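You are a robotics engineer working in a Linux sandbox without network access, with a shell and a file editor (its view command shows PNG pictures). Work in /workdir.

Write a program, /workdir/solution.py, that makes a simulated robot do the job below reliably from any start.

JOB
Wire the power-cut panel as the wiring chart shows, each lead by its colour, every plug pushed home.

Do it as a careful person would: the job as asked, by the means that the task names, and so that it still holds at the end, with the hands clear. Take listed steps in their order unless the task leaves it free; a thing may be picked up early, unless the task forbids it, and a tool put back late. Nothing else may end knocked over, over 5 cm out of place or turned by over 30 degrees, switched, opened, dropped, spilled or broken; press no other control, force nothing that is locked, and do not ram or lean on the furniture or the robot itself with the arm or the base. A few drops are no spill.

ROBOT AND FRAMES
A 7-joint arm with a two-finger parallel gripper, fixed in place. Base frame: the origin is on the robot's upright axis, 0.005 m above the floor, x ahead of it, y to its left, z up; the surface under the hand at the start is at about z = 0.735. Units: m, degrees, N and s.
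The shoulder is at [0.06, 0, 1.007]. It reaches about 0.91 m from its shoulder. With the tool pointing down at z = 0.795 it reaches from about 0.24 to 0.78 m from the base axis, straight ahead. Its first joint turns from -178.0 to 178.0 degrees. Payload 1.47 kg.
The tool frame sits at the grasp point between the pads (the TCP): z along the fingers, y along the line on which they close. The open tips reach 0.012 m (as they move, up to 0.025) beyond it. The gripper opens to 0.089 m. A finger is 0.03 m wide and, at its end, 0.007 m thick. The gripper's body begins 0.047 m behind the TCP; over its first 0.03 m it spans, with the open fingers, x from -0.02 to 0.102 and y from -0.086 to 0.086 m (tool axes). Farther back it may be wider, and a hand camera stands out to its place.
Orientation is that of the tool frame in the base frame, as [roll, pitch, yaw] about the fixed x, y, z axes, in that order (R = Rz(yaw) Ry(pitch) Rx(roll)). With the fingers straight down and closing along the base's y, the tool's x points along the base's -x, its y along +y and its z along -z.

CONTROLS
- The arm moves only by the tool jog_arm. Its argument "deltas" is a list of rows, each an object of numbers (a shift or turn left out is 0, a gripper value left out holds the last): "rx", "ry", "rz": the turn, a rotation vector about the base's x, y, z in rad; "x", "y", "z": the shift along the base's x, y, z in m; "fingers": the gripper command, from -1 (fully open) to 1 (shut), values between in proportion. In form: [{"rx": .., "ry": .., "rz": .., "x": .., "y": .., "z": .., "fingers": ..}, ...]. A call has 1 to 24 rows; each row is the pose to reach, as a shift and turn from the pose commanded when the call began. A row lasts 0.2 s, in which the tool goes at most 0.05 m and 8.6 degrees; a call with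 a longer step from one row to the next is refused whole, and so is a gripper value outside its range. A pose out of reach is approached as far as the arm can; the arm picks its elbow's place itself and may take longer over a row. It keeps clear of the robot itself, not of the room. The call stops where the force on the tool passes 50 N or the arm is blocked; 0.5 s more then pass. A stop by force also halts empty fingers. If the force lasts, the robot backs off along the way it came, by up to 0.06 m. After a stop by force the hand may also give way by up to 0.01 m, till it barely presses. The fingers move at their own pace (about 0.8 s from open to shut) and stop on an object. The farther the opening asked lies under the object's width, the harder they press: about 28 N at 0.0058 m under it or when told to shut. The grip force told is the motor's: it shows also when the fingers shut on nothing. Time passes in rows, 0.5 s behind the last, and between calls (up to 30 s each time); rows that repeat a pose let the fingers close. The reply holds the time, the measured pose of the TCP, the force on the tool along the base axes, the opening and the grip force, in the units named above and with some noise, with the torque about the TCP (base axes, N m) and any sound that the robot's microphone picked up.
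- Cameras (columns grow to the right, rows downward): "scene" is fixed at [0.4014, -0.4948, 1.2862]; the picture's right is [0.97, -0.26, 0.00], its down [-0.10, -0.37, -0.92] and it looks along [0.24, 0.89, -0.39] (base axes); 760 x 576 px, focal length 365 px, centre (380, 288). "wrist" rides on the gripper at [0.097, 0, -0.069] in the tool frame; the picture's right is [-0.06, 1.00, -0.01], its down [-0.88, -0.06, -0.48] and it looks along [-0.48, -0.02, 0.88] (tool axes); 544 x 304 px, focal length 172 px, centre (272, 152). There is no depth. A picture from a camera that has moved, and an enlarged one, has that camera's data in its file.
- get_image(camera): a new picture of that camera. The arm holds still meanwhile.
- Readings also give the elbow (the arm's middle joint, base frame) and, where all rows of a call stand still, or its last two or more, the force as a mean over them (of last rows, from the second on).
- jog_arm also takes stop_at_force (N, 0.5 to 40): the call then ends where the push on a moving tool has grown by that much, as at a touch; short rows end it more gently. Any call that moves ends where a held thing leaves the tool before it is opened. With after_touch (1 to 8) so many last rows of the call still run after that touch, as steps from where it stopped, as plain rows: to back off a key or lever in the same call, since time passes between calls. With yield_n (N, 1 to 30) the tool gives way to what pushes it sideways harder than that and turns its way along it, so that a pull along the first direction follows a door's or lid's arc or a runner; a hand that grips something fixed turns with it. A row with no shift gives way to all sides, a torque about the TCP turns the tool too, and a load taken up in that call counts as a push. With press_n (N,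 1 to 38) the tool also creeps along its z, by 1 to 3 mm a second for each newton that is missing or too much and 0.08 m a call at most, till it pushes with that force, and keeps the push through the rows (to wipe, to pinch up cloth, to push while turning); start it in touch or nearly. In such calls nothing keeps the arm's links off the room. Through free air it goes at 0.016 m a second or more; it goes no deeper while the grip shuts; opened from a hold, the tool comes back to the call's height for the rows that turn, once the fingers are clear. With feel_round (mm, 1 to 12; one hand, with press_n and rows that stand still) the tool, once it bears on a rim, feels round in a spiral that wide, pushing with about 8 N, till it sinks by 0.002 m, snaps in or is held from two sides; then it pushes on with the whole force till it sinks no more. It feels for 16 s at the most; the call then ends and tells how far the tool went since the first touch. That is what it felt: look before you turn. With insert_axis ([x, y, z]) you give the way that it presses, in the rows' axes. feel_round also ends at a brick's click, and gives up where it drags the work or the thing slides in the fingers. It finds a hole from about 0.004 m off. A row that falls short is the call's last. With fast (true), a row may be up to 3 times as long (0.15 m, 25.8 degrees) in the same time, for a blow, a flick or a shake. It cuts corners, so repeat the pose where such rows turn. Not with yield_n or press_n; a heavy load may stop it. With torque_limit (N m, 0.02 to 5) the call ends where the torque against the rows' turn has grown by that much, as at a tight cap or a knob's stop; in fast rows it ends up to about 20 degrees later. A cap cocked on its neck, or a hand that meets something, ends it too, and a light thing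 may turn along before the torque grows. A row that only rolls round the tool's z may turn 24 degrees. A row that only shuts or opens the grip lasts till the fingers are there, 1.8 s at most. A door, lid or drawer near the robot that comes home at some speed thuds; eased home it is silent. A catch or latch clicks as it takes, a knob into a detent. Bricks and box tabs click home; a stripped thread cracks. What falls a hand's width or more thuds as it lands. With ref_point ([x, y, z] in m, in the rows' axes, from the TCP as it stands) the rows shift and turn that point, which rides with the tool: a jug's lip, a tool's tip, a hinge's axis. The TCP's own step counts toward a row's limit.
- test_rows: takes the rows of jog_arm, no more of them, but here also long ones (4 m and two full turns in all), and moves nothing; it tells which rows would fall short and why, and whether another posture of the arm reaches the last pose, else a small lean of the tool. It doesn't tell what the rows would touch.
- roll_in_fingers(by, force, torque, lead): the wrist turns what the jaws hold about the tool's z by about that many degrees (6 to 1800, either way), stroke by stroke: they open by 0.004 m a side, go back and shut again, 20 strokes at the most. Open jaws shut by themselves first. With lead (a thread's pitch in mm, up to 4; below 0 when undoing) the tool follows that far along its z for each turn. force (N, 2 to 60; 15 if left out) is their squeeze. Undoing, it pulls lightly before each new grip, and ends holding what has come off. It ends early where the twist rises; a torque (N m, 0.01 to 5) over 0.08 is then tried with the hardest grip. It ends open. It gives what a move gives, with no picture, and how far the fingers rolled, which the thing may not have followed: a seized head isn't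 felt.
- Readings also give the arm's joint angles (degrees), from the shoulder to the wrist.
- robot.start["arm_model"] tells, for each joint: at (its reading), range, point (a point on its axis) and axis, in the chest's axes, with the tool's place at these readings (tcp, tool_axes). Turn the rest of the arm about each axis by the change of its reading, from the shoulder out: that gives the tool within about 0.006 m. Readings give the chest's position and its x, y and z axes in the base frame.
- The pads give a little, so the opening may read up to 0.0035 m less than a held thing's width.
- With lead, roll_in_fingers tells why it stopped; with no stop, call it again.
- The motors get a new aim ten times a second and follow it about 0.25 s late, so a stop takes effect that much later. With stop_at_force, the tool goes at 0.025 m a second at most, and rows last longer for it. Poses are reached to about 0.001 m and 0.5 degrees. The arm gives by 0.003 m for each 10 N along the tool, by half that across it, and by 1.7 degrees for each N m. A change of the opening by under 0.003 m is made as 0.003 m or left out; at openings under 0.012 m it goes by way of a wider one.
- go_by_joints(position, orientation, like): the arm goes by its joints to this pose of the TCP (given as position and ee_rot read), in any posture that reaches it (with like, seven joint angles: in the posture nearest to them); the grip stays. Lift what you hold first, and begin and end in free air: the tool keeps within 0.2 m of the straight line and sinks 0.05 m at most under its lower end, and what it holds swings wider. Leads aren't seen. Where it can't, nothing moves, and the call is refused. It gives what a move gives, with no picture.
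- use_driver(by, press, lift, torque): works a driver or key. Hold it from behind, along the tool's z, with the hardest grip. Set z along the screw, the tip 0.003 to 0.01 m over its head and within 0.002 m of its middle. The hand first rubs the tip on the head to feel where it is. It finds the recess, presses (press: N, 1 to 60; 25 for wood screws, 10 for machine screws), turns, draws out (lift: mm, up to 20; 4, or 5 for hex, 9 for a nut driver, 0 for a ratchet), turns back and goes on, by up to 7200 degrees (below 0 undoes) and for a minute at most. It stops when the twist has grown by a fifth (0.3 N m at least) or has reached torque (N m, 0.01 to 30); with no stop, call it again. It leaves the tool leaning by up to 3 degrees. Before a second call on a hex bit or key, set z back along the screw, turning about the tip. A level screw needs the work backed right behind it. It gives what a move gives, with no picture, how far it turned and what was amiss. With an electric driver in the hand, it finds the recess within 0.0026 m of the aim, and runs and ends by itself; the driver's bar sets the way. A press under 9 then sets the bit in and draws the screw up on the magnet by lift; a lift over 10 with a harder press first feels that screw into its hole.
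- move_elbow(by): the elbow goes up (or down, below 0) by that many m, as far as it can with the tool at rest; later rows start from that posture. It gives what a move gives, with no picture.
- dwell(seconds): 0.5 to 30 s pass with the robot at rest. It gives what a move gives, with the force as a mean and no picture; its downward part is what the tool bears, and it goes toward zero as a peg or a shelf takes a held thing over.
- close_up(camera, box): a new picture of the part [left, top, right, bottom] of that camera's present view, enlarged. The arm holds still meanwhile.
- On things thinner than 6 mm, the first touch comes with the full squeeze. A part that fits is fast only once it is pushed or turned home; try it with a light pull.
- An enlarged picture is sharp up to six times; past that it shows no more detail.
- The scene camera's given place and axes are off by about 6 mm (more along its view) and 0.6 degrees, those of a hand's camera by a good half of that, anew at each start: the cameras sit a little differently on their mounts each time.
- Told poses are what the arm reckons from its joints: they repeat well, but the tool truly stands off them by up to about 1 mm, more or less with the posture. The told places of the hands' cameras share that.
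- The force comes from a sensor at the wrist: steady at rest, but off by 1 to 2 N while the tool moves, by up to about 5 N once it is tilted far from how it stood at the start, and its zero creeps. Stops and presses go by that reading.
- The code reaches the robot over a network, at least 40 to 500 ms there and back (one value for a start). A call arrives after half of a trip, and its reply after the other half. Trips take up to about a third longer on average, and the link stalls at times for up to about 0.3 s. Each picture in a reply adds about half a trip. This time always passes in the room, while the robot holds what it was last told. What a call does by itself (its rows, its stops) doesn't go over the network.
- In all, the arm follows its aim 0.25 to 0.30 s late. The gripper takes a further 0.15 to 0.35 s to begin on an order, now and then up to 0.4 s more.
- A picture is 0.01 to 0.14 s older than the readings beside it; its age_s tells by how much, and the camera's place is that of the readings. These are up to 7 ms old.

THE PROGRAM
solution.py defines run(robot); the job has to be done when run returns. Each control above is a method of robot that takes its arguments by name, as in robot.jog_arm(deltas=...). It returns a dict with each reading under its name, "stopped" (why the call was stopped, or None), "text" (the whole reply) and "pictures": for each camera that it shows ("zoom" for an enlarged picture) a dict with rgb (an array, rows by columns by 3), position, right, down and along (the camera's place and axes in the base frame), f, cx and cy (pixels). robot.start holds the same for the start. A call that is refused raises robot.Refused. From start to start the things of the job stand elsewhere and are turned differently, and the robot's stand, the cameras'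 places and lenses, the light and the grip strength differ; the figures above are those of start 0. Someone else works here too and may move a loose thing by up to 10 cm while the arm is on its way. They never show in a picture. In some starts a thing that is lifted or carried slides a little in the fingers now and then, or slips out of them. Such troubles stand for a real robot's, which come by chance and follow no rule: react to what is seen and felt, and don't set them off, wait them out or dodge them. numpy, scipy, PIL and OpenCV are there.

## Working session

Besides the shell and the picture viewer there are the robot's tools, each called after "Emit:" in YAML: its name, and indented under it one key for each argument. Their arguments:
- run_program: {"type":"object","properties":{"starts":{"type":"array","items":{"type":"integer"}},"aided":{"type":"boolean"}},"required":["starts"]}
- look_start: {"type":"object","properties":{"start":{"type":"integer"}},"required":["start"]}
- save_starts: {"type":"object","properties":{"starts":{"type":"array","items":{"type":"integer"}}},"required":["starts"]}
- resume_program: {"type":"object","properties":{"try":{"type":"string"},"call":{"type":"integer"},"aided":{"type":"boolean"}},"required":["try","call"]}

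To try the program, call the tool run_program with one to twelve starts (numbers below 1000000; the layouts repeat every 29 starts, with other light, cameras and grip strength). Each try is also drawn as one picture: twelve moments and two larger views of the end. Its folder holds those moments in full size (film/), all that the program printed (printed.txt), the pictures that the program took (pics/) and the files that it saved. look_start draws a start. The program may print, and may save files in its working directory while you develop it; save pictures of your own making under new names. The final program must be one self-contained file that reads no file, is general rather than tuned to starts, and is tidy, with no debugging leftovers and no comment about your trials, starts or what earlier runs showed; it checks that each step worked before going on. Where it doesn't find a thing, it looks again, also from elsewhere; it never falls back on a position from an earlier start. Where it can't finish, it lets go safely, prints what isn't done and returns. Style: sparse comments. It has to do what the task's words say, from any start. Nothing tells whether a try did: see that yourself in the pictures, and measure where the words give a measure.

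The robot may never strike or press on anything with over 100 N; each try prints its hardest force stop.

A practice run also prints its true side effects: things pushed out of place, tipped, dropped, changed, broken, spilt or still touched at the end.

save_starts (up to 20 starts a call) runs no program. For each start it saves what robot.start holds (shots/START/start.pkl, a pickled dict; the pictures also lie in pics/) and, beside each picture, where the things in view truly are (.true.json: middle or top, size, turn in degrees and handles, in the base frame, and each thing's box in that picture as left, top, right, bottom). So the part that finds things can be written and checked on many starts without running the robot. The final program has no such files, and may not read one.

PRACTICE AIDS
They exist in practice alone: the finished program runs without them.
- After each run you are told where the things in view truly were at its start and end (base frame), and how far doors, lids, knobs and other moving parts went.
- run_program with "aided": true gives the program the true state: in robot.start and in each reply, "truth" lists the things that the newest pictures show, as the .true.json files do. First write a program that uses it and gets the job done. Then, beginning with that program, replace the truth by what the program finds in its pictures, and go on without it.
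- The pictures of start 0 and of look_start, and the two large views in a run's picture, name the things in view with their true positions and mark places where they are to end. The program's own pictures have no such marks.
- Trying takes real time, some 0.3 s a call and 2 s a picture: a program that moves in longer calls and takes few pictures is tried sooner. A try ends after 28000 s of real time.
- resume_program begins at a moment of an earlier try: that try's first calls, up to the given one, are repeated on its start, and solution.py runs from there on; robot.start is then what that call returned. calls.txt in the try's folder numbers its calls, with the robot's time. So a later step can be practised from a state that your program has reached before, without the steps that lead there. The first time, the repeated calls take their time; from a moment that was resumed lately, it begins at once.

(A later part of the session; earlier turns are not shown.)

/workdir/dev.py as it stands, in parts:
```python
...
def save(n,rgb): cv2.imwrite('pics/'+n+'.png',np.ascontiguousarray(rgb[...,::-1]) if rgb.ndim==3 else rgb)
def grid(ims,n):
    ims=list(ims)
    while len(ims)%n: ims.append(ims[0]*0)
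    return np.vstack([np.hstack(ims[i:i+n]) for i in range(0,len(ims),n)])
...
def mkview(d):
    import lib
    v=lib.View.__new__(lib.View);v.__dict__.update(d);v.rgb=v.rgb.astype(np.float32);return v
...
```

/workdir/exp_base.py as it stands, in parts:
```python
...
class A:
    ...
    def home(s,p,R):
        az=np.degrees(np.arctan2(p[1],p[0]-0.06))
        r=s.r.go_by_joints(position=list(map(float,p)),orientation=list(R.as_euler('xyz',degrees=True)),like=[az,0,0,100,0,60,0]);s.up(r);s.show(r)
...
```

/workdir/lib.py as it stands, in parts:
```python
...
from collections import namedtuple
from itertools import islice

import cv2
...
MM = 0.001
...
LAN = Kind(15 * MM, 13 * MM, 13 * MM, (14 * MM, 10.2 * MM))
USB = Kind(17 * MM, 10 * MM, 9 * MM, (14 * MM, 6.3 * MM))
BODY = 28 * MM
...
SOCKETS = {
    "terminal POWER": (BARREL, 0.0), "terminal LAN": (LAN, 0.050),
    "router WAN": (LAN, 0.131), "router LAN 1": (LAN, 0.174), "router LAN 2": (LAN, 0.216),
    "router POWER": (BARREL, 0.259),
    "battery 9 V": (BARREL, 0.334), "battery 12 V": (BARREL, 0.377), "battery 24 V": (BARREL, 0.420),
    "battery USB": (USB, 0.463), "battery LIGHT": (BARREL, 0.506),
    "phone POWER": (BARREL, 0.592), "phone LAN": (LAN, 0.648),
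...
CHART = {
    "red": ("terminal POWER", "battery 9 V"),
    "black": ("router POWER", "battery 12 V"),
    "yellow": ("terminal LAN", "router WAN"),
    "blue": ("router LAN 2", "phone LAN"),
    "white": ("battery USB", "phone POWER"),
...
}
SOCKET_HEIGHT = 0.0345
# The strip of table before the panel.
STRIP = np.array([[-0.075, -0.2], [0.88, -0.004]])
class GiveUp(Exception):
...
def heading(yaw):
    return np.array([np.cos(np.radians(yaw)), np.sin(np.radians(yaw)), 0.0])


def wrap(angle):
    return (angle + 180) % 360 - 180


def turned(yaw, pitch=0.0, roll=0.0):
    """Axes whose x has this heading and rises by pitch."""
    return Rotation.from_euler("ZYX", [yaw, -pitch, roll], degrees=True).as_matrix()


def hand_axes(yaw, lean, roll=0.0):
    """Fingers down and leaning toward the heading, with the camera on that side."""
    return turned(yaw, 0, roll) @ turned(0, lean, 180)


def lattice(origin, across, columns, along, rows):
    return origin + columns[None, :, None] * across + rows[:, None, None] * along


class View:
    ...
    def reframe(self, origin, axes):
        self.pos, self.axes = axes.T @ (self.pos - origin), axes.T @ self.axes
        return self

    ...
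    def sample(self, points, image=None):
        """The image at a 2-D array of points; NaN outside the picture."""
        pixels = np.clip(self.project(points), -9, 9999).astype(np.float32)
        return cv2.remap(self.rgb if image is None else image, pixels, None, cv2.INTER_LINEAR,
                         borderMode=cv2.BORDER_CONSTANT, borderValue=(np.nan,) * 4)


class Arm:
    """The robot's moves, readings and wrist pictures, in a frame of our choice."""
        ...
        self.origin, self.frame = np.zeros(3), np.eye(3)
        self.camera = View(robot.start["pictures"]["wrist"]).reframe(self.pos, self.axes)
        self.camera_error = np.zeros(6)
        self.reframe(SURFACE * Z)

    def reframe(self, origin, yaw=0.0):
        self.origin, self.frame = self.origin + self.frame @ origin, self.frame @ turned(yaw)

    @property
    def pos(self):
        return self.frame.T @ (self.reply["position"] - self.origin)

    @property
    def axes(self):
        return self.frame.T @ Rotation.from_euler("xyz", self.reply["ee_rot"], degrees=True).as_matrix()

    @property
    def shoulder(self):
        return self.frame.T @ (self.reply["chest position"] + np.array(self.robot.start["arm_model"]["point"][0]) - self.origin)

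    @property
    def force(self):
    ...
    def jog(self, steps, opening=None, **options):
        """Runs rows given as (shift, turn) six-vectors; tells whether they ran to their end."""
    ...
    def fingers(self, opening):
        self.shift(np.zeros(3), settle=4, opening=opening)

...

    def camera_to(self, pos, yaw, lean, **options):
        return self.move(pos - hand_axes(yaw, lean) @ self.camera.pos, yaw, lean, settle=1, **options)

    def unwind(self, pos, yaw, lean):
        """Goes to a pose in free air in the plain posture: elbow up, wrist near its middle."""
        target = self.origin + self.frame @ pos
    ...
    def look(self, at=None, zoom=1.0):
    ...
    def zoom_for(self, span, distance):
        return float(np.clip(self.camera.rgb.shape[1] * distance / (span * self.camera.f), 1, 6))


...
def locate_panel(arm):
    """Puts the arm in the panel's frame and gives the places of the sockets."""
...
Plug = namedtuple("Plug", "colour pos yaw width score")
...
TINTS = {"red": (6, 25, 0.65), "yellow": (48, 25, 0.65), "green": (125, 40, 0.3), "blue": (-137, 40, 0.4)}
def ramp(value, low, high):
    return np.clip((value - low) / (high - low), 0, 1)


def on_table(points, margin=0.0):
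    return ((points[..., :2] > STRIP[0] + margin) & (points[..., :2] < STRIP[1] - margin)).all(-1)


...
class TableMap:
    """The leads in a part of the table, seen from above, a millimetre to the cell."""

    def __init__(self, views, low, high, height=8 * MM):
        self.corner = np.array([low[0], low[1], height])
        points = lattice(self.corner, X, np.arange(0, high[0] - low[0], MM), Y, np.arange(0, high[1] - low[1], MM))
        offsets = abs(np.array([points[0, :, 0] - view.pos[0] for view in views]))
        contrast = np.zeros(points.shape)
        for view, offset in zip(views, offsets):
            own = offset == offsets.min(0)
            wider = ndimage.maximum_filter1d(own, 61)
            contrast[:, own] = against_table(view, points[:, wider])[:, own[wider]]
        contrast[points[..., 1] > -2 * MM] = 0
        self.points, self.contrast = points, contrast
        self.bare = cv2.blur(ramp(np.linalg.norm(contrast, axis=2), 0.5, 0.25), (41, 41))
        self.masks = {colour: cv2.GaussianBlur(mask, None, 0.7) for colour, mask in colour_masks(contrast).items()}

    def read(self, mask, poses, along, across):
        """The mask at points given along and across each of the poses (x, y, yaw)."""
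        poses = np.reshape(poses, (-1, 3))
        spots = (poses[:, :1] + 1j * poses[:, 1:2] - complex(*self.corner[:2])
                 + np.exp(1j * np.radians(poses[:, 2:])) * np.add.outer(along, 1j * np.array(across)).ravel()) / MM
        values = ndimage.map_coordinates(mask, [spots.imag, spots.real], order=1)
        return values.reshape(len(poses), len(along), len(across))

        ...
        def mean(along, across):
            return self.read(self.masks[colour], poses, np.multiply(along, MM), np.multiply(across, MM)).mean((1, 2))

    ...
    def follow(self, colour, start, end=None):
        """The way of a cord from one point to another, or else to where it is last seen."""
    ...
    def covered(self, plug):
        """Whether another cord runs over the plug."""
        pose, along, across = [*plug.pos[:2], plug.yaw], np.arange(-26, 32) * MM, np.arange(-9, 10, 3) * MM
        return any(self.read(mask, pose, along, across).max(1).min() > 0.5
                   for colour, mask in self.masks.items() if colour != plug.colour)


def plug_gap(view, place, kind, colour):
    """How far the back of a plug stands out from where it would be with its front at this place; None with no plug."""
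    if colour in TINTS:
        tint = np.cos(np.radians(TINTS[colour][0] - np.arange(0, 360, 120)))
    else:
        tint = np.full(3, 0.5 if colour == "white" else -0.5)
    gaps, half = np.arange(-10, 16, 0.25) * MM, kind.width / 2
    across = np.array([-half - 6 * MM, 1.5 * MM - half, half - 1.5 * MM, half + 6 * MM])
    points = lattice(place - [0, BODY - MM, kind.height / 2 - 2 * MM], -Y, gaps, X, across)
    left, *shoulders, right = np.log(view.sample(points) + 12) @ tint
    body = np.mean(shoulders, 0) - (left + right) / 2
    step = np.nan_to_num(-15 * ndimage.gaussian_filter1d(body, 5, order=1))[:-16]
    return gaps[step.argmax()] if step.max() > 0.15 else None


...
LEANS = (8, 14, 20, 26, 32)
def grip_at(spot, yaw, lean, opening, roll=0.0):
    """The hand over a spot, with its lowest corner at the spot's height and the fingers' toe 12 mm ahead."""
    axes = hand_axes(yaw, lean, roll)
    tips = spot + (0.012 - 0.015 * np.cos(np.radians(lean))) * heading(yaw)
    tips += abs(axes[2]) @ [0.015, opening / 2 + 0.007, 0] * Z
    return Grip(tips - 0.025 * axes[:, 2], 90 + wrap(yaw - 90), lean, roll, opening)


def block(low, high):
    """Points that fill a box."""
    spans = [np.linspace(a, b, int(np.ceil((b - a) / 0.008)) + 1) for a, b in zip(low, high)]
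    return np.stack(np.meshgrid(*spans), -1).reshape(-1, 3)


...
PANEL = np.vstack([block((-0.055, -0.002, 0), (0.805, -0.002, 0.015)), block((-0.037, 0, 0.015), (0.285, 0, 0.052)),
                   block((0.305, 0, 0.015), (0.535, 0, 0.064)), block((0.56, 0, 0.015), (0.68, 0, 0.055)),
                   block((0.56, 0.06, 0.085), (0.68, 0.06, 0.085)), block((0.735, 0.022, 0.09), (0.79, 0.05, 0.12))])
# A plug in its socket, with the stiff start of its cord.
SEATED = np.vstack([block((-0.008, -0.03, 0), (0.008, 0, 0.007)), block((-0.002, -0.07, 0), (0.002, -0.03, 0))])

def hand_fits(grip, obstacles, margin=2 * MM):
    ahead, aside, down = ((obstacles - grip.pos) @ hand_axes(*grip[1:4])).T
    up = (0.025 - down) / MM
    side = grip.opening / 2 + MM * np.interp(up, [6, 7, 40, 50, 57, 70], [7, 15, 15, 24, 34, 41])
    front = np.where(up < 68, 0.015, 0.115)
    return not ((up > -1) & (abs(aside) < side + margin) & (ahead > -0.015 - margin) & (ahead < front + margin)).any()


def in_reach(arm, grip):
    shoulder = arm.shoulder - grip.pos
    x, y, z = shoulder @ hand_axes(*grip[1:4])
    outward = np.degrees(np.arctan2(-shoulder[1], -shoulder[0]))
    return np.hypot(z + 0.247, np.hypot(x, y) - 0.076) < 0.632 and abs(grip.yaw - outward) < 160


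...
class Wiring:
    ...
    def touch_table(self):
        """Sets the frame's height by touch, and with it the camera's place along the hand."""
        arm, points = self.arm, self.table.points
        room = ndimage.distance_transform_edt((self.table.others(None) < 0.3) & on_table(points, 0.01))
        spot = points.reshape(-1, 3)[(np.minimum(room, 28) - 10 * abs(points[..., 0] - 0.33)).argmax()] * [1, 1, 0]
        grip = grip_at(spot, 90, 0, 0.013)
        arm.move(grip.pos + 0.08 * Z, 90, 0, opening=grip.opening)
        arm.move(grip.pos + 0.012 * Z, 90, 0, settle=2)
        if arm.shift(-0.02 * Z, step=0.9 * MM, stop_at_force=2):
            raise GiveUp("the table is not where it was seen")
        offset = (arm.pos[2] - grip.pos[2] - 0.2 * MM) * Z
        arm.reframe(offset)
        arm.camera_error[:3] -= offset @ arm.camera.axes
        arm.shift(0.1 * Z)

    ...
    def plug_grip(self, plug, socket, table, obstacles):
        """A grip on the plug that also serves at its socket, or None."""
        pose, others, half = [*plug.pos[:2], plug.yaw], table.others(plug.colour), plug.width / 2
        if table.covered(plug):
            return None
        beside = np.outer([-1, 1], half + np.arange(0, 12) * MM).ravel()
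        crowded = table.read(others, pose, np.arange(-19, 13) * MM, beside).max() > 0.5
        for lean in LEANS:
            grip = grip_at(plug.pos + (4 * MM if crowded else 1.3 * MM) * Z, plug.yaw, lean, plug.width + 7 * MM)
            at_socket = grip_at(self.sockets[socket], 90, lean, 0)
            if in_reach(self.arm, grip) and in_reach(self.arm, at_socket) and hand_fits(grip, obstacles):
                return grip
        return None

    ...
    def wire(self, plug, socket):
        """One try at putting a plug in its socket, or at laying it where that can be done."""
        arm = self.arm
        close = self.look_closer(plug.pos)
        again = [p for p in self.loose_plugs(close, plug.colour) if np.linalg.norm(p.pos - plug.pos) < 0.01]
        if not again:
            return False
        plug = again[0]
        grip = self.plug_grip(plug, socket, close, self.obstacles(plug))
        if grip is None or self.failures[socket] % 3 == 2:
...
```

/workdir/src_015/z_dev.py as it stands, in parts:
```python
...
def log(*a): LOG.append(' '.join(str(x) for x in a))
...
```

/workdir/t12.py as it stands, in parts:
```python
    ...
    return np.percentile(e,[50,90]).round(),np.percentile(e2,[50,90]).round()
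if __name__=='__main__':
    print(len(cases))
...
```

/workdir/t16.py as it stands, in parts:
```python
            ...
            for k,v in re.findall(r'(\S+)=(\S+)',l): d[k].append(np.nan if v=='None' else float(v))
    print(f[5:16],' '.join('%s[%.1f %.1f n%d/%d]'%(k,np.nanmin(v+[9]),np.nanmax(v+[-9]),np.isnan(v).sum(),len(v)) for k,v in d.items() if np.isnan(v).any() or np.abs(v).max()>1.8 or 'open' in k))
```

View /workdir/runs/016_start3/v.png

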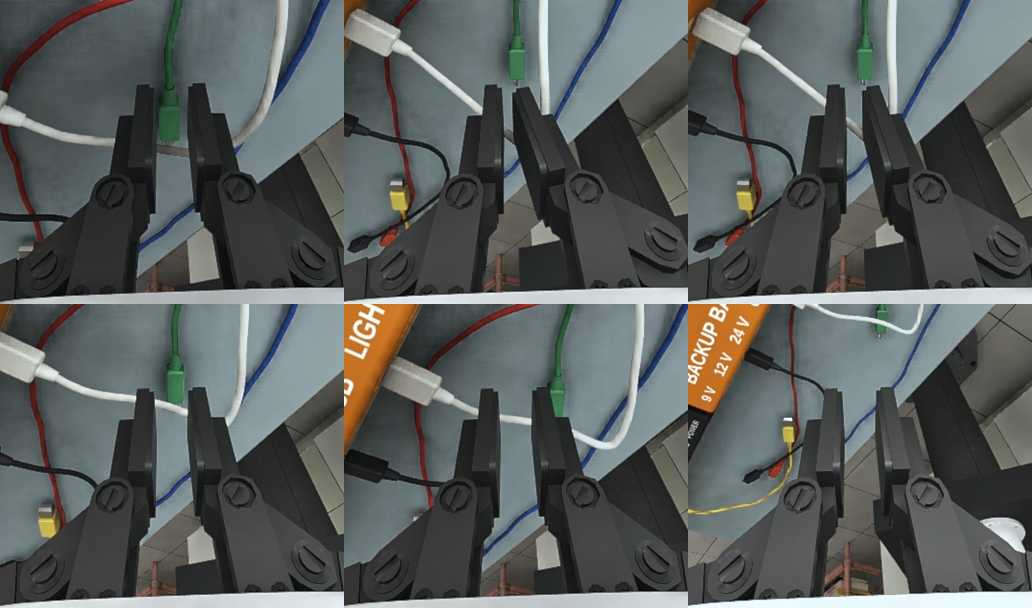

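```bash
cd /workdir && python - <<'E'
s=open('src/a_base.py').read()
s=s.replace("from itertools import islice\n","from functools import cache\nfrom itertools import islice, product\n")
s=s.replace('''    @property
    def opening(self):''','''    @property
    def torque(self):
        return self.frame.T @ self.reply["torque"]

    @property
    def opening(self):''')
s=s.replace('''    def camera_to(self, pos, yaw, lean, **options):
        return self.move(pos - hand_axes(yaw, lean) @ self.camera.pos, yaw, lean, settle=1, **options)
''','''    def camera_to(self, pos, yaw, lean, **options):
        pos = pos - hand_axes(yaw, lean) @ self.camera.pos
        if not self.move(pos, yaw, lean, settle=1, **options):
            self.unwind(pos, yaw, lean)
''')
open('src/a_base.py','w').write(s)

s=open('src/c_leads.py').read()
s=s.replace("def __init__(self, views, low, high, height=8 * MM):","def __init__(self, views, low, high):").replace("low[1], height])","low[1], 8 * MM])")
a=s.index("def plug_gap(")
s=s[:a].rstrip()+'''

    def runs_under(self, path, colour):
        """Which points of a lead's path have a cord of this colour over them."""
        fine = spaced(path, MM)
        over = fine[self.read(self.masks[colour], fine, [0], [0]).ravel() > 0.55]
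        return (cdist(path, over) < LINK).any(1)


def plug_gap(view, place, kind, colour):
    """How far a plug stands out from being home in the socket at this place; None if there is no plug."""
    if colour in TINTS:
        tint = np.cos(np.radians(TINTS[colour][0] - np.arange(0, 360, 120)))
    else:
        tint = np.full(3, 0.5 if colour == "white" else -0.5)
    out, half = np.arange(10, 45, 0.25) * MM, kind.width / 2
    across = np.array([-half - 3 * MM, 1.5 * MM - half, half - 1.5 * MM, half + 3 * MM])
    left, *shoulders, right = np.log(view.sample(lattice(place, -Y, out, X, across)) + 12) @ tint
    body = ndimage.gaussian_filter1d(np.mean(shoulders, 0), 2)
    front = out < 0.026
    plug, beside = np.median(body[front]), np.median((left + right)[front]) / 2
    gap = out[np.r_[(body < (plug + beside) / 2)[:-1] & ~front[:-1], True].argmax()] - BODY
    return gap if plug - beside > 0.12 and gap < kind.tip else None


'''
open('src/c_leads.py','w').write(s)

s=open('src/d_hand.py').read()
a=s.index("# A plug in its socket");b=s.index("def hand_fits")
s=s[:a]+"\n\n"+s[b:]
s=s.replace("< 160","< 168")
open('src/d_hand.py','w').write(s)
E
rm src/e_job.py
cat > src/e_cords.py <<'E'
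# ---------------------------------------------------------------- how the cords lie

LINK = 0.01
LAMP = Plug("green", np.array([0.755, 0.02, 0.0]), 110, 0, 1)


def spaced(points, step=LINK):
    run = np.r_[0, np.cumsum(np.linalg.norm(np.diff(points, axis=0), axis=1))]
    marks = np.linspace(0, run[-1], max(8, round(run[-1] / step) + 1))
    return np.transpose([np.interp(marks, run, values) for values in points.T])


def bearing(vector):
    return 90 + wrap(np.degrees(np.arctan2(vector[1], vector[0])) - 90)


def from_plug(socket, path):
    """A lead's path, turned so that it begins at the plug for this socket (or turned back)."""
    return path[::-1] if CHART[COLOUR[socket]].index(socket) else path


def plug_on(socket, path):
    return Plug(COLOUR[socket], path[0], bearing(path[0] - path[2]), SOCKETS[socket][0].width, 0)


def swing(path, pos, turn, fixed, lifted):
    """A cord's path once its first point is carried to pos and turned: a stiff rod that drags on the table."""
    points = path @ [1, 1j, 0]
    size, angles = abs(np.diff(points)).mean(), np.unwrap(np.angle(np.diff(points)))
    count, start, first = len(angles), points[0], angles[0]
    bend = np.diff(np.eye(count), axis=0) * np.r_[1.7, 0.7, [0.3] * (count - 5), 0.7, 1.7][:, None]
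    kinks = 0.75 * bend @ angles
    drag = (ramp(size * np.arange(count), lifted - 0.05, lifted + 0.05) + 0.02) * np.r_[[1] * (count - 3), 4, 4, 4]
    for part in np.r_[np.linspace(0, 1, 9)[1:], 1]:
        head, before = start + part * (complex(*pos[:2]) - start), points[1:]
        weights = np.sqrt(drag)
        for _ in range(2):
            if fixed:
                weights[-2:] = 30
            links = size * np.exp(1j * angles)
            slopes, lag = weights[:, None] * np.tri(count) * 1j * links, weights * (before - head - np.cumsum(links))
            terms = np.vstack([slopes.real, slopes.imag, bend, 10 * np.eye(1, count)])
            wanted = np.r_[lag.real, lag.imag, kinks - bend @ angles, 10 * (first + part * np.radians(turn) - angles[0])]
            angles = angles + np.linalg.solve(terms.T @ terms, terms.T @ wanted)
            points = head + np.r_[0, np.cumsum(size * np.exp(1j * angles))]
            weights = np.sqrt(drag * LINK / (abs(points[1:] - before) + 2 * MM))
    return np.c_[points.real, points.imag, np.zeros(len(points))]


def clearance(path, other):
    """The distance from the plug at a path's start to another lead."""
    return cdist(path[0] + np.outer([-1, 0, 1, 2], path[0] - path[1]), other).min()


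def pull_at(crossings, final):
    """How far these crossings are pulled along when their lead takes its final path."""
    return cdist(crossings, final).min(1).max(initial=0)


class Layout:
    """Where the plugs and cords lie, as one survey shows them, and what can be done from there."""

    def __init__(self, arm, sockets, filled, views):
        self.arm, self.sockets, self.filled = arm, sockets, frozenset(filled)
        self.table = TableMap(views, (-0.12, -0.25), (0.91, 0))
        self.loose, self.paths = {}, {}
        for colour in CHART:
            self.find_lead(colour)
        self.shape = cache(self.shape)
        self.clash, self.awkward, self.remaining = cache(self.clash), cache(self.awkward), cache(self.remaining)

    def seat(self, socket):
        return Plug(COLOUR[socket], self.sockets[socket] * [1, 1, 0] - BODY / 2 * Y, 90, 0, 1)

    def loose_plugs(self, table, colour):
        seats = [self.seat(socket).pos for socket in CHART[colour] if socket in self.filled]
        return [plug for plug in table.plugs(colour)
                if not any(np.linalg.norm(plug.pos - pos) < 0.025 and abs(plug.yaw % 180 - 90) < 30 for pos in seats)]

    def find_lead(self, colour):
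        """Pairs a lead's plugs with its sockets and follows its cord; a hidden plug is taken to be where that ends."""
        table, sockets = self.table, CHART[colour]
        empty = [socket for socket in sockets if socket not in self.filled]
        plugs = [plug for plug in self.loose_plugs(table, colour)[:len(empty)] if plug.score > 0.52] if empty else []
        plugs.sort(key=lambda plug: (-plug.width, plug.pos[0]))
        found = dict(zip(empty[::-1] if len(plugs) == 1 and plugs[0].yaw < 90 else empty, plugs))
        ends = ([found.get(socket) if socket in empty else self.seat(socket) for socket in sockets] + [LAMP])[:2]
        tails = [end.pos - 0.024 * heading(end.yaw) for end in ends if end]
        if not tails:
            strongest = cv2.blur(table.masks[colour] * on_table(table.points), (7, 7)).argmax()
            tails = [table.follow(colour, table.points.reshape(-1, 3)[strongest])[-1]]
        way = table.follow(colour, *tails)
        if not ends[0] and (ends[1] or way[0, 0] > way[-1, 0]):
            way = way[::-1]
        way = np.vstack([(ends[0].pos if ends[0] else way[0]), way, (ends[1].pos if ends[1] else way[-1])])
        self.paths[colour] = spaced(ndimage.gaussian_filter1d(spaced(way, 2 * MM), 2, axis=0, mode="nearest"))
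        for socket in empty:
            self.loose[socket] = found.get(socket) or plug_on(socket, self.path(socket))

    def path(self, socket):
        return from_plug(socket, self.paths[COLOUR[socket]])

    def held_ends(self, colour, done=()):
        return ([socket in self.filled or socket in done for socket in CHART[colour]] + [True])[:2]

    def obstacles(self, spare=None):
        """Points of the panel, of the plugs but one, and of the cords where they stand off the table."""
        parts = [PANEL] + [self.sockets[socket] + block((-0.008, -0.03, 0), (0.008, 0, 0.007)) for socket in self.filled]
        for socket, plug in self.loose.items():
            if socket != spare:
                half = plug.width / 2
                parts.append(plug.pos + block((-0.014, -half, 0.012), (0.018, half, 0.012)) @ turned(plug.yaw).T)
        for socket in self.filled:
            arch = self.path(socket)[2:11]
            parts.append(arch + np.outer(np.linspace(SOCKET_HEIGHT, 0.02, len(arch)), Z))
        return np.vstack(parts)

    def plug_grip(self, plug, socket, obstacles, height=1.3 * MM):
        """A grip on the plug that also serves at its socket, or None."""
        for lean in LEANS:
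            grip = grip_at(plug.pos + height * Z, plug.yaw, lean, plug.width + 7 * MM)
            at_socket = grip_at(self.sockets[socket], 90, lean, 0)
            if in_reach(self.arm, grip) and in_reach(self.arm, at_socket) and hand_fits(grip, obstacles):
                return grip
        return None

    def pinned(self, socket):
        """Whether the plug's way to its socket would thread it through a finished lead."""
        path, final = self.path(socket), self.shape(COLOUR[socket], (socket,))
        return any(pull_at(path[self.table.runs_under(path, colour)], final) > 0.05
                   for colour in CHART if all(self.held_ends(colour)))

    # ---- the order of work

    def shape(self, colour, done):
        """A lead's path once these plugs of it are put in."""
        if not done:
            return self.paths[colour]
        socket = done[-1]
        path = from_plug(socket, self.shape(colour, done[:-1]))
        turn, fixed = 90 - plug_on(socket, path).yaw, any(self.held_ends(colour, done[:-1]))
        return from_plug(socket, swing(path, self.seat(socket).pos, turn, fixed, 0.25))

    def place_cost(self, socket, path, obstacles):
        plug = plug_on(socket, path)
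        overhang = np.maximum(STRIP[0] - plug.pos[:2], plug.pos[0] - STRIP[1, 0]).max()
        return (self.plug_grip(plug, socket, obstacles) is None) + 3 * ramp(overhang, -0.025, 0.015)

    def tangle_cost(self, path, final, other, held):
        """How much another lead, held at so many ends, hinders taking the plug at the path's start."""
        pull = pull_at(path[cdist(path, other).min(1) < 0.8 * LINK], final)
        return ((0.4, 0.9, 1.2)[held] * ramp(clearance(path, other), 0.04, 0.01)
                + (0.1, 0.5, 1.2)[held] * ramp(pull, 0.03, 0.07))

    def awkward(self, socket, own):
        return self.place_cost(socket, from_plug(socket, self.shape(COLOUR[socket], own)), PANEL)

    def clash(self, socket, own, colour, done):
        path, final = from_plug(socket, self.shape(COLOUR[socket], own)), self.shape(COLOUR[socket], (*own, socket))
        return self.tangle_cost(path, final, self.shape(colour, done), sum(self.held_ends(colour, done)))

    def cost(self, socket, done=frozenset()):
        """The least trouble to the end of the job, if this plug comes next after those."""
        states = {colour: tuple(s for s in CHART[colour] if s in done) for colour in CHART}
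        own = states.pop(COLOUR[socket])
        trouble = self.awkward(socket, own) + sum(self.clash(socket, own, *state) for state in states.items())
        return trouble * (1 + 0.02 * len(done)) + self.remaining(done | {socket})

    def remaining(self, done):
        return min((self.cost(socket, done) for socket in self.loose if socket not in done), default=0)

    # ---- laying a plug clear

    def lead_grips(self, socket, tried):
        """Grips on a plug or its cord that were not tried before, from the plug on, each with its link's number."""
        plug, path, table = self.loose[socket], self.path(socket), self.table
        others, obstacles = table.others(plug.colour), self.obstacles(socket)
        free_links = len(path) - (14 if any(self.held_ends(plug.colour)) else 5)
        last = -3
        for link in [0, *range(4, free_links)]:
            if link == 0:
                if not plug.score or table.read(others, [*plug.pos[:2], plug.yaw], np.arange(-16, 13) * MM, [0]).max() > 0.5:
                    continue
                spot, yaw, opening = plug.pos + 2 * MM * Z, plug.yaw, plug.width + 6 * MM
                tilts = (0, 0), (14, 0), (0, 14), (0, -14), (28, 0)
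            else:
                spot, yaw, opening = path[link] + 0.5 * MM * Z, bearing(path[link - 1] - path[link + 1]), 0.013
                tilts = (0, 0), (14, 0), (28, 0)
                crowd = table.read(others, [*spot[:2], yaw], np.arange(-15, 16, 2) * MM, np.arange(-13, 14, 2) * MM)
                if crowd.max() > 0.45 or link < last + 3:
                    continue
            for (lean, roll), turn in product(tilts, (0, 180)):
                grip = grip_at(spot + 3 * MM * heading(yaw + turn), yaw + turn, lean, opening, roll)
                if (in_reach(self.arm, grip) and hand_fits(grip, obstacles)
                        and all(np.linalg.norm(grip.pos - pos) > 0.015 for pos in tried)):
                    last = link
                    yield link, grip
                    break

    def clearing_move(self, socket, tried):
        """The grip, and where to take it, that leaves the plug easiest to pick up; None if there is none."""
        colour, path, obstacles = COLOUR[socket], self.path(socket), self.obstacles(socket)
        fixed, final, moves = any(self.held_ends(colour)), self.shape(colour, (socket,)), []
        standing = obstacles[obstacles[:, 2] > 0.014]
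        for link, grip in islice(self.lead_grips(socket, tried), 4):
            for way, distance, turn in product(range(0, 360, 30), (0.03, 0.06, 0.1, 0.14), (0, 35, -35)):
                shift = distance * heading(way)
                sweep = [grip._replace(pos=grip.pos + part * shift, yaw=grip.yaw + part * turn) for part in (0.3, 0.6, 1)]
                there = sweep[-1]
                taut = fixed and np.linalg.norm(path[link] + shift - path[-3]) > (len(path) - link - 4) * LINK
                if (taut or not on_table(there.pos, 0.01) or abs(there.yaw - 90) > 180 or not in_reach(self.arm, there)
                        or not hand_fits(there, obstacles) or not all(hand_fits(pose, standing) for pose in sweep)):
                    continue
                front = (path[:link + 1] - path[link]) @ turned(turn).T + path[link] + shift
                if link > 7:
                    front = swing(path[link::-1], front[-1], turn, False, 0.08)[::-1]
                laid = np.vstack([front, swing(path[link:], front[-1], turn, fixed, 0.08)[1:]])
                bent = (np.diff(laid, 2, axis=0) ** 2).sum() / LINK ** 2
                cost = 2 * self.place_cost(socket, laid, obstacles) + 0.5 * ramp(laid[0, 1], -0.08, -0.04)
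                cost += 2 * distance + 0.015 * link + 0.005 * grip.lean + 0.5 * bent
                cost += 0.5 * ramp(abs(plug_on(socket, laid).yaw - 90), 90, 160)
                cost += 2 * (not fixed and not on_table(laid[-1], 0.015))
                cost += sum(self.tangle_cost(laid, final, other, max(1, sum(self.held_ends(name))))
                            for name, other in self.paths.items() if name != colour)
                moves.append((cost, grip, there, laid))
        return min(moves, key=lambda move: move[0])[1:] if moves else None


E
cat > src/f_job.py <<'E'
# ---------------------------------------------------------------- the job

CARRY_HEIGHT = 0.085
SEARCH = 2.2 * MM * np.array([(0, 0), (0, -1), (0, 1), (0, -2), (1, -0.5), (-1, -0.5), (0, 2)])


class Wiring:
    def __init__(self, arm, sockets):
        self.arm, self.sockets = arm, sockets
        self.filled, self.layout = set(), None
        self.attempts = dict.fromkeys(COLOUR, 0)
        self.tried = {socket: [] for socket in COLOUR}

    # ---- looking

    def survey(self):
        arm, views = self.arm, []
        for x in (0.06, 0.29, 0.54, 0.70)[::1 if arm.pos[0] < 0.35 else -1]:
            arm.camera_to(np.array([x, -0.11, 0.39]), 90, 14, opening=0.02)
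            views.append(arm.look(np.array([x, -0.11, 0]), arm.zoom_for(0.57, 0.39)))
        self.layout = Layout(arm, self.sockets, self.filled, views)

    def look_closer(self, spot):
        arm = self.arm
        arm.unwind(spot * [1, 1, 0] + 0.23 * Z - hand_axes(90, 18) @ arm.camera.pos, 90, 18)
        return TableMap([arm.look(spot, arm.zoom_for(0.28, 0.23))], spot - 0.08, spot + 0.08)

    def inspect(self, socket):
        """How far the socket's plug is from home; None if it isn't in the socket."""
        arm, place = self.arm, self.sockets[socket]
        arm.camera_to(place + [0, -0.04, 0.2], 90, 24)
        return plug_gap(arm.look(place - BODY * Y, 4), place, SOCKETS[socket][0], COLOUR[socket])

    def touch_table(self):
        """Sets the frame's height by touch, and with it the camera's place along the hand."""
        arm, table = self.arm, self.layout.table
        room = ndimage.distance_transform_edt((table.others(None) < 0.3) & on_table(table.points, 0.01))
        spot = table.points.reshape(-1, 3)[(np.minimum(room, 28) - 10 * abs(table.points[..., 0] - 0.33)).argmax()]
        grip = grip_at(spot * [1, 1, 0], 90, 0, 0.013)
        arm.move(grip.pos + 0.08 * Z, 90, 0, opening=grip.opening)
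        arm.move(grip.pos + 0.012 * Z, 90, 0, settle=2)
        if arm.shift(-0.02 * Z, step=0.9 * MM, stop_at_force=2):
            raise GiveUp("the table is not where it was seen")
        offset = (arm.pos[2] - grip.pos[2] - 0.2 * MM) * Z
        arm.reframe(offset)
        arm.camera_error[:3] -= offset @ arm.camera.axes
        arm.shift(0.12 * Z)

    # ---- taking and letting go

    def take(self, grip):
        """Comes down into a grip and shuts the fingers; tells whether they hold something."""
        arm = self.arm
        if not (arm.move(grip.pos + 0.085 * Z, *grip[1:4], settle=1, opening=grip.opening)
                and arm.move(grip.pos + 0.045 * Z, *grip[1:4], settle=1)):
            return False
        arm.move(grip.pos, *grip[1:4], step=3 * MM, stop_at_force=5)
        if arm.pos[2] > grip.pos[2] + 4 * MM:
            return False
        arm.fingers(0)
        return arm.opening > 1.5 * MM

    def holds(self, width):
        return abs(self.arm.opening - width) < MM

    def let_go(self):
        """Opens the fingers and rises; a cord that catches on them is given slack till it drops off."""
        arm = self.arm
        arm.fingers(np.clip(arm.opening + 7 * MM, 0.013, 0.025))
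        for turn in (0, 60, -60, 0):
            if arm.shift(max(0.01, 0.2 - arm.pos[2]) * Z, step=0.01, stop_at_force=4):
                return
            pull = bearing(arm.force)
            arm.shift(min(0, 0.085 - arm.pos[2]) * Z, step=0.01)
            arm.shift(0.03 * heading(pull + turn), step=0.01, stop_at_force=4)
        raise GiveUp("the hand is caught in a cord")

    def put_down(self, spot, yaw, lean):
        arm = self.arm
        grip = grip_at(spot + 3 * MM * Z, yaw, lean, arm.opening)
        if arm.move(np.r_[grip.pos[:2], arm.pos[2]], yaw, lean, step=0.01, stop_at_force=6):
            arm.move(grip.pos, yaw, lean, step=4 * MM, stop_at_force=4)

    # ---- one plug

    def wire(self, socket):
        """One try at putting a plug in its socket, or at laying it where that can be done."""
        arm, layout, kind = self.arm, self.layout, SOCKETS[socket][0]
        plug = layout.loose[socket]
        close = self.look_closer(plug.pos)
        seen = [p for p in layout.loose_plugs(close, plug.colour) if np.linalg.norm(p.pos - plug.pos) < 0.025]
        if not seen:
            if not plug.score or self.attempts[socket]:
                self.lay_clear(socket)
            return
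        plug = layout.loose[socket] = seen[0]
        beside = np.outer([-1, 1], plug.width / 2 + np.arange(0, 12) * MM).ravel()
        crowd = close.read(close.others(plug.colour), [*plug.pos[:2], plug.yaw], np.arange(-19, 13) * MM, beside)
        grip = layout.plug_grip(plug, socket, layout.obstacles(socket), 4 * MM if crowd.max() > 0.5 else 1.3 * MM)
        if (grip is None or close.covered(plug) or (layout.pinned(socket) and self.attempts[socket] < 4)
                or any(np.linalg.norm(grip.pos - pos) < 4 * MM for pos in self.tried[socket])):
            if self.lay_clear(socket) or grip is None:
                return
        self.tried[socket].append(grip.pos)
        taken = self.take(grip)
        if taken and self.holds(kind.width):
            self.plug_in(socket, (plug.pos + kind.height / 2 * Z - arm.pos) @ arm.axes * [1, 0, 1], grip.lean)
        elif taken and self.holds(kind.height):
            self.roll_over(socket, grip)
        else:
            self.let_go()

    def lay_clear(self, socket):
        arm = self.arm
        move = self.layout.clearing_move(socket, self.tried[socket][-3:])
        if move:
            grip, there = move[:2]
            self.tried[socket].append(grip.pos)
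            if self.take(grip) and arm.shift(0.02 * Z, step=0.01):
                arm.move(there.pos + 0.02 * Z, *there[1:4], step=0.01, stop_at_force=8)
                arm.shift(-0.017 * Z, step=4 * MM, stop_at_force=4)
            self.let_go()
        return bool(move)

    def roll_over(self, socket, grip):
        self.let_go()

    def plug_in(self, socket, held, lean):
        """Carries the plug, whose middle lies at held in the hand, to its socket and pushes it home."""
        arm, kind = self.arm, SOCKETS[socket][0]
        mouth = self.sockets[socket] - (BODY / 2 + kind.tip) * Y - hand_axes(90, lean) @ held
        before = np.array([mouth[0], mouth[1] - 0.02, CARRY_HEIGHT])
        carried = (arm.shift((CARRY_HEIGHT - arm.pos[2]) * Z, step=0.01, stop_at_force=8)
                   and arm.move(arm.pos + (before - arm.pos) * [0.4, 0.2, 1], 90, lean, step=0.02, stop_at_force=8)
                   and arm.move(before, 90, lean, step=0.02, stop_at_force=8))
        outcome = "missed" if carried else "caught"
        for aside, up in SEARCH:
            if outcome == "missed" and arm.opening > kind.width - MM:
                arm.move(mouth + [aside, -8 * MM, up], 90, lean, step=0.01, settle=1)
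                arm.move(mouth + [aside, -3 * MM, up], 90, lean, settle=2)
                outcome = self.press(socket, mouth, lean, 8 * MM)
        if outcome == "home":
            self.filled.add(socket)
        elif arm.opening > 5 * MM:
            if carried and arm.shift(-0.04 * Y, step=3 * MM):
                arm.move(before, 90, lean)
                self.put_down(np.array([before[0], -0.1, 0]), 90, lean)
            elif not carried:
                self.put_down(np.array([arm.pos[0], min(arm.pos[1], -0.08), 0]), *arm.angles[:2])
        self.let_go()
        if carried and outcome != "home":
            self.make_sure(socket, False)

    def press(self, socket, mouth, lean, first_step):
        """Pushes the held plug on, giving way sideways and in pitch. Ends unloaded: home, missed or stuck."""
        arm, kind = self.arm, SOCKETS[socket][0]
        free_force, free_torque = arm.force, arm.torque
        aim, aim_lean = arm.pos, arm.angles[1]
        step, tilt, outcome = first_step * Y, 0.0, "stuck"
        for _ in range(20):
            row = np.r_[step, np.radians(tilt), 0, 0]
            ran = arm.jog([row * part for part in (0.3, 0.6, 1, 1, 1)])
            aim, aim_lean = aim + step, aim_lean + tilt
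            load, depth, lever = arm.force - free_force, arm.pos[1] - mouth[1], self.sockets[socket] - arm.pos
            couple = (arm.torque - free_torque - np.cross(lever, load))[0]
            self.trace(load, arm.pos - mouth, couple)
            if "snap" in arm.reply["text"]:
                outcome = "home"
            elif -load[1] > 14 and depth < 1.8 * MM:
                outcome = "missed"
            if not ran:
                return outcome
            if outcome != "stuck" or -load[1] > 40 or depth > kind.tip + 4 * MM:
                break
            give = np.clip(20 * (couple - np.clip(couple, -0.05, 0.05)), -1.5, 1.5)
            lean += give
            tilt = lean - arm.angles[1]
            step = 2.5 * MM * Y + 0.15 * MM * load * [1, 0, 1] - np.cross(np.radians(tilt) * X, lever)
        row = np.r_[arm.pos - aim, np.radians(arm.angles[1] - aim_lean), 0, 0]
        arm.jog([row * part for part in (0.25, 0.5, 0.75, 1, 1)])
        return outcome

    def make_sure(self, socket, snapped):
        """Looks at a socket, and presses its plug once more unless it snapped in and still sits flush."""
        arm, kind, gap = self.arm, SOCKETS[socket][0], self.inspect(socket)
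        self.filled.discard(socket)
        if gap is None:
            return False
        self.filled.add(socket)
        if snapped and gap < 2 * MM:
            return True
        plug = self.layout.seat(socket)._replace(width=kind.width)
        grip = self.layout.plug_grip(plug, socket, PANEL, self.sockets[socket][2] - kind.height / 2)
        if grip:
            if self.take(grip._replace(pos=grip.pos - (max(gap, 0) + 2 * MM) * Y)):
                self.press(socket, arm.pos + (gap - kind.tip) * Y, grip.lean, 2.5 * MM)
            self.let_go()
        return False

    def work(self):
        self.survey()
        self.touch_table()
        for _ in range(45):
            if self.layout.loose:
                socket = min(self.layout.loose, key=lambda s: self.layout.cost(s) + 0.5 * max(0, self.attempts[s] - 2))
                self.wire(socket)
                self.attempts[socket] += 1
            if len(self.filled) == len(COLOUR) and all([self.make_sure(s, True) for s in SOCKETS if s in COLOUR]):
                return
            self.survey()
        raise GiveUp("it took too many tries")


E
cat > src/z_main.py <<'E'
def run(robot):
    arm, job = Arm(robot), None
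    try:
        job = Wiring(arm, locate_panel(arm))
        arm.shift(0.1 * Z)
        arm.unwind(np.array([0.55, -0.15, 0.25]), 90, 14)
        job.work()
        print("All leads are wired as the chart shows, and every plug is home.")
    except (GiveUp, robot.Refused) as reason:
        arm.fingers(0.025)
        left = [socket for socket in COLOUR if not job or socket not in job.filled]
        print(f"Stopped, as {reason}. Not plugged in: {', '.join(left) or 'none, but one may not be home'}.")
    arm.shift(0.1 * Z, step=0.01, stop_at_force=4)
E
python - <<'E'
s=open('/workdir/src/a_base.py').read()
s=s.replace('''SOCKET_HEIGHT = 0.0345''','''COLOUR = {socket: colour for colour, sockets in CHART.items() for socket in sockets}
SOCKET_HEIGHT = 0.0345''')
open('/workdir/src/a_base.py','w').write(s)
E
./build.sh
cat > t18.py <<'E'
import dev,pickle,glob,time,sys,types
from lib import *
def layout(run,n):
    s=pickle.load(open(f'runs/{run}/data.pkl','rb'))['surveys'][n]
    return Layout(types.SimpleNamespace(shoulder=s['shoulder']),s['sockets'],s['filled'],[dev.mkview(v) for v in s['views']])
def short(s): return COLOUR[s][:3]+'LR'[CHART[COLOUR[s]].index(s)]
def plan(L):
    done=frozenset();o=[]
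    while len(done)<len(L.loose):
        s=min((s for s in L.loose if s not in done),key=lambda s:L.cost(s,done));c=L.cost(s,done)-L.remaining(done|{s});done|={s}
        o.append(short(s)+(':%.1f'%c if c>0.25 else ''))
    return ' '.join(o)
def px(p): return np.c_[(p[:,0]+0.12)*1000,-p[:,1]*1000-1].round().astype(np.int32)
def draw(L):
    im=np.clip(np.exp(L.table.contrast)*140,0,255).astype(np.uint8)[::-1].copy()
    for p in L.paths.values(): cv2.polylines(im,[px(p)],False,(0,255,255),1)
    return im
if __name__=='__main__':
    for k in range(2,10):
        t=time.time();L=layout('015_start%d'%k,0);t1=time.time();print(k,plan(L),'%.1f %.1f'%(t1-t,time.time()-t1))
    ims=[]
    for k,n,so in ((9,15,'router LAN 2'),(9,16,'router LAN 2'),(9,14,'router LAN 2'),(3,2,'terminal POWER'),(3,15,'battery LIGHT'),(6,7,'terminal POWER'),(8,12,'battery LIGHT'),(3,8,'battery USB'),(3,24,'router WAN'),(6,0,'router POWER'),(6,17,'terminal POWER'),(3,19,'battery 9 V')):
        L=layout('015_start%d'%k,n);t=time.time();m=L.clearing_move(so,[]);im=draw(L)
        print(k,n,so,L.loose[so].score>0,'pinned',L.pinned(so),m and (m[0].lean,m[0].roll),'%.1f'%(time.time()-t))
        if m:
            cv2.polylines(im,[px(m[2])],False,(255,0,255),2);a,b=px(np.array([m[0].pos,m[1].pos]));cv2.arrowedLine(im,tuple(a.tolist()),tuple(b.tolist()),(255,255,255),1)
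        x=int(np.clip(px(L.path(so))[6,0]-190,0,650));ims.append(im[:220,x:x+380])
    dev.save('m1',dev.grid(ims,3))
E
OMP_NUM_THREADS=1 python t18.py
```

```text
2 blaL yelL:1.1 yelR:1.4 redL:0.6 whiR bluL redR:3.6 blaR greL whiL bluR 0.8 0.1
3 bluL redR:0.6 blaL:0.8 yelL yelR:1.9 blaR:0.6 whiL:1.8 greL:1.1 redL whiR bluR 0.8 0.1
4 blaL:0.7 yelR:1.0 yelL redR:0.5 blaR:0.3 bluL:2.3 whiL:0.3 whiR greL:0.7 redL bluR 0.7 0.1
5 blaR whiR:0.7 greL whiL:0.7 yelL blaL redL yelR:4.6 bluL:0.3 bluR redR:1.9 0.7 0.1
6 blaR yelL redL:0.9 whiR bluL:0.7 redR:1.0 blaL yelR:3.4 greL:0.7 whiL bluR 0.8 0.1
7 bluL:2.4 redL blaR blaL:0.8 yelL yelR:0.5 redR:1.4 whiR greL:2.2 bluR whiL 0.7 0.1
8 yelL redL blaL:1.0 yelR:1.2 blaR:2.5 redR:0.6 whiR:0.7 bluR:0.7 greL:2.4 whiL:1.0 bluL:0.3 0.7 0.1
9 redL yelR bluR bluL redR:1.5 blaL:1.1 yelL:1.5 blaR:0.3 greL whiR:2.9 whiL 0.7 0.1
9 15 router LAN 2 True pinned True (0, 0) 0.8
9 16 router LAN 2 True pinned True (0, 0) 0.9
9 14 router LAN 2 False pinned True (0, 0) 0.7
3 2 terminal POWER True pinned False (0, 0) 1.1
3 15 battery LIGHT True pinned False None 0.0
6 7 terminal POWER True pinned True (0, 0) 0.7
8 12 battery LIGHT True pinned True (0, 0) 0.1
3 8 battery USB True pinned False (14, 0) 0.3
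3 24 router WAN True pinned False (0, 0) 0.5
6 0 router POWER True pinned False (0, 0) 0.9
6 17 terminal POWER True pinned False (0, 0) 0.9
3 19 battery 9 V True pinned False (0, 0) 0.4
```

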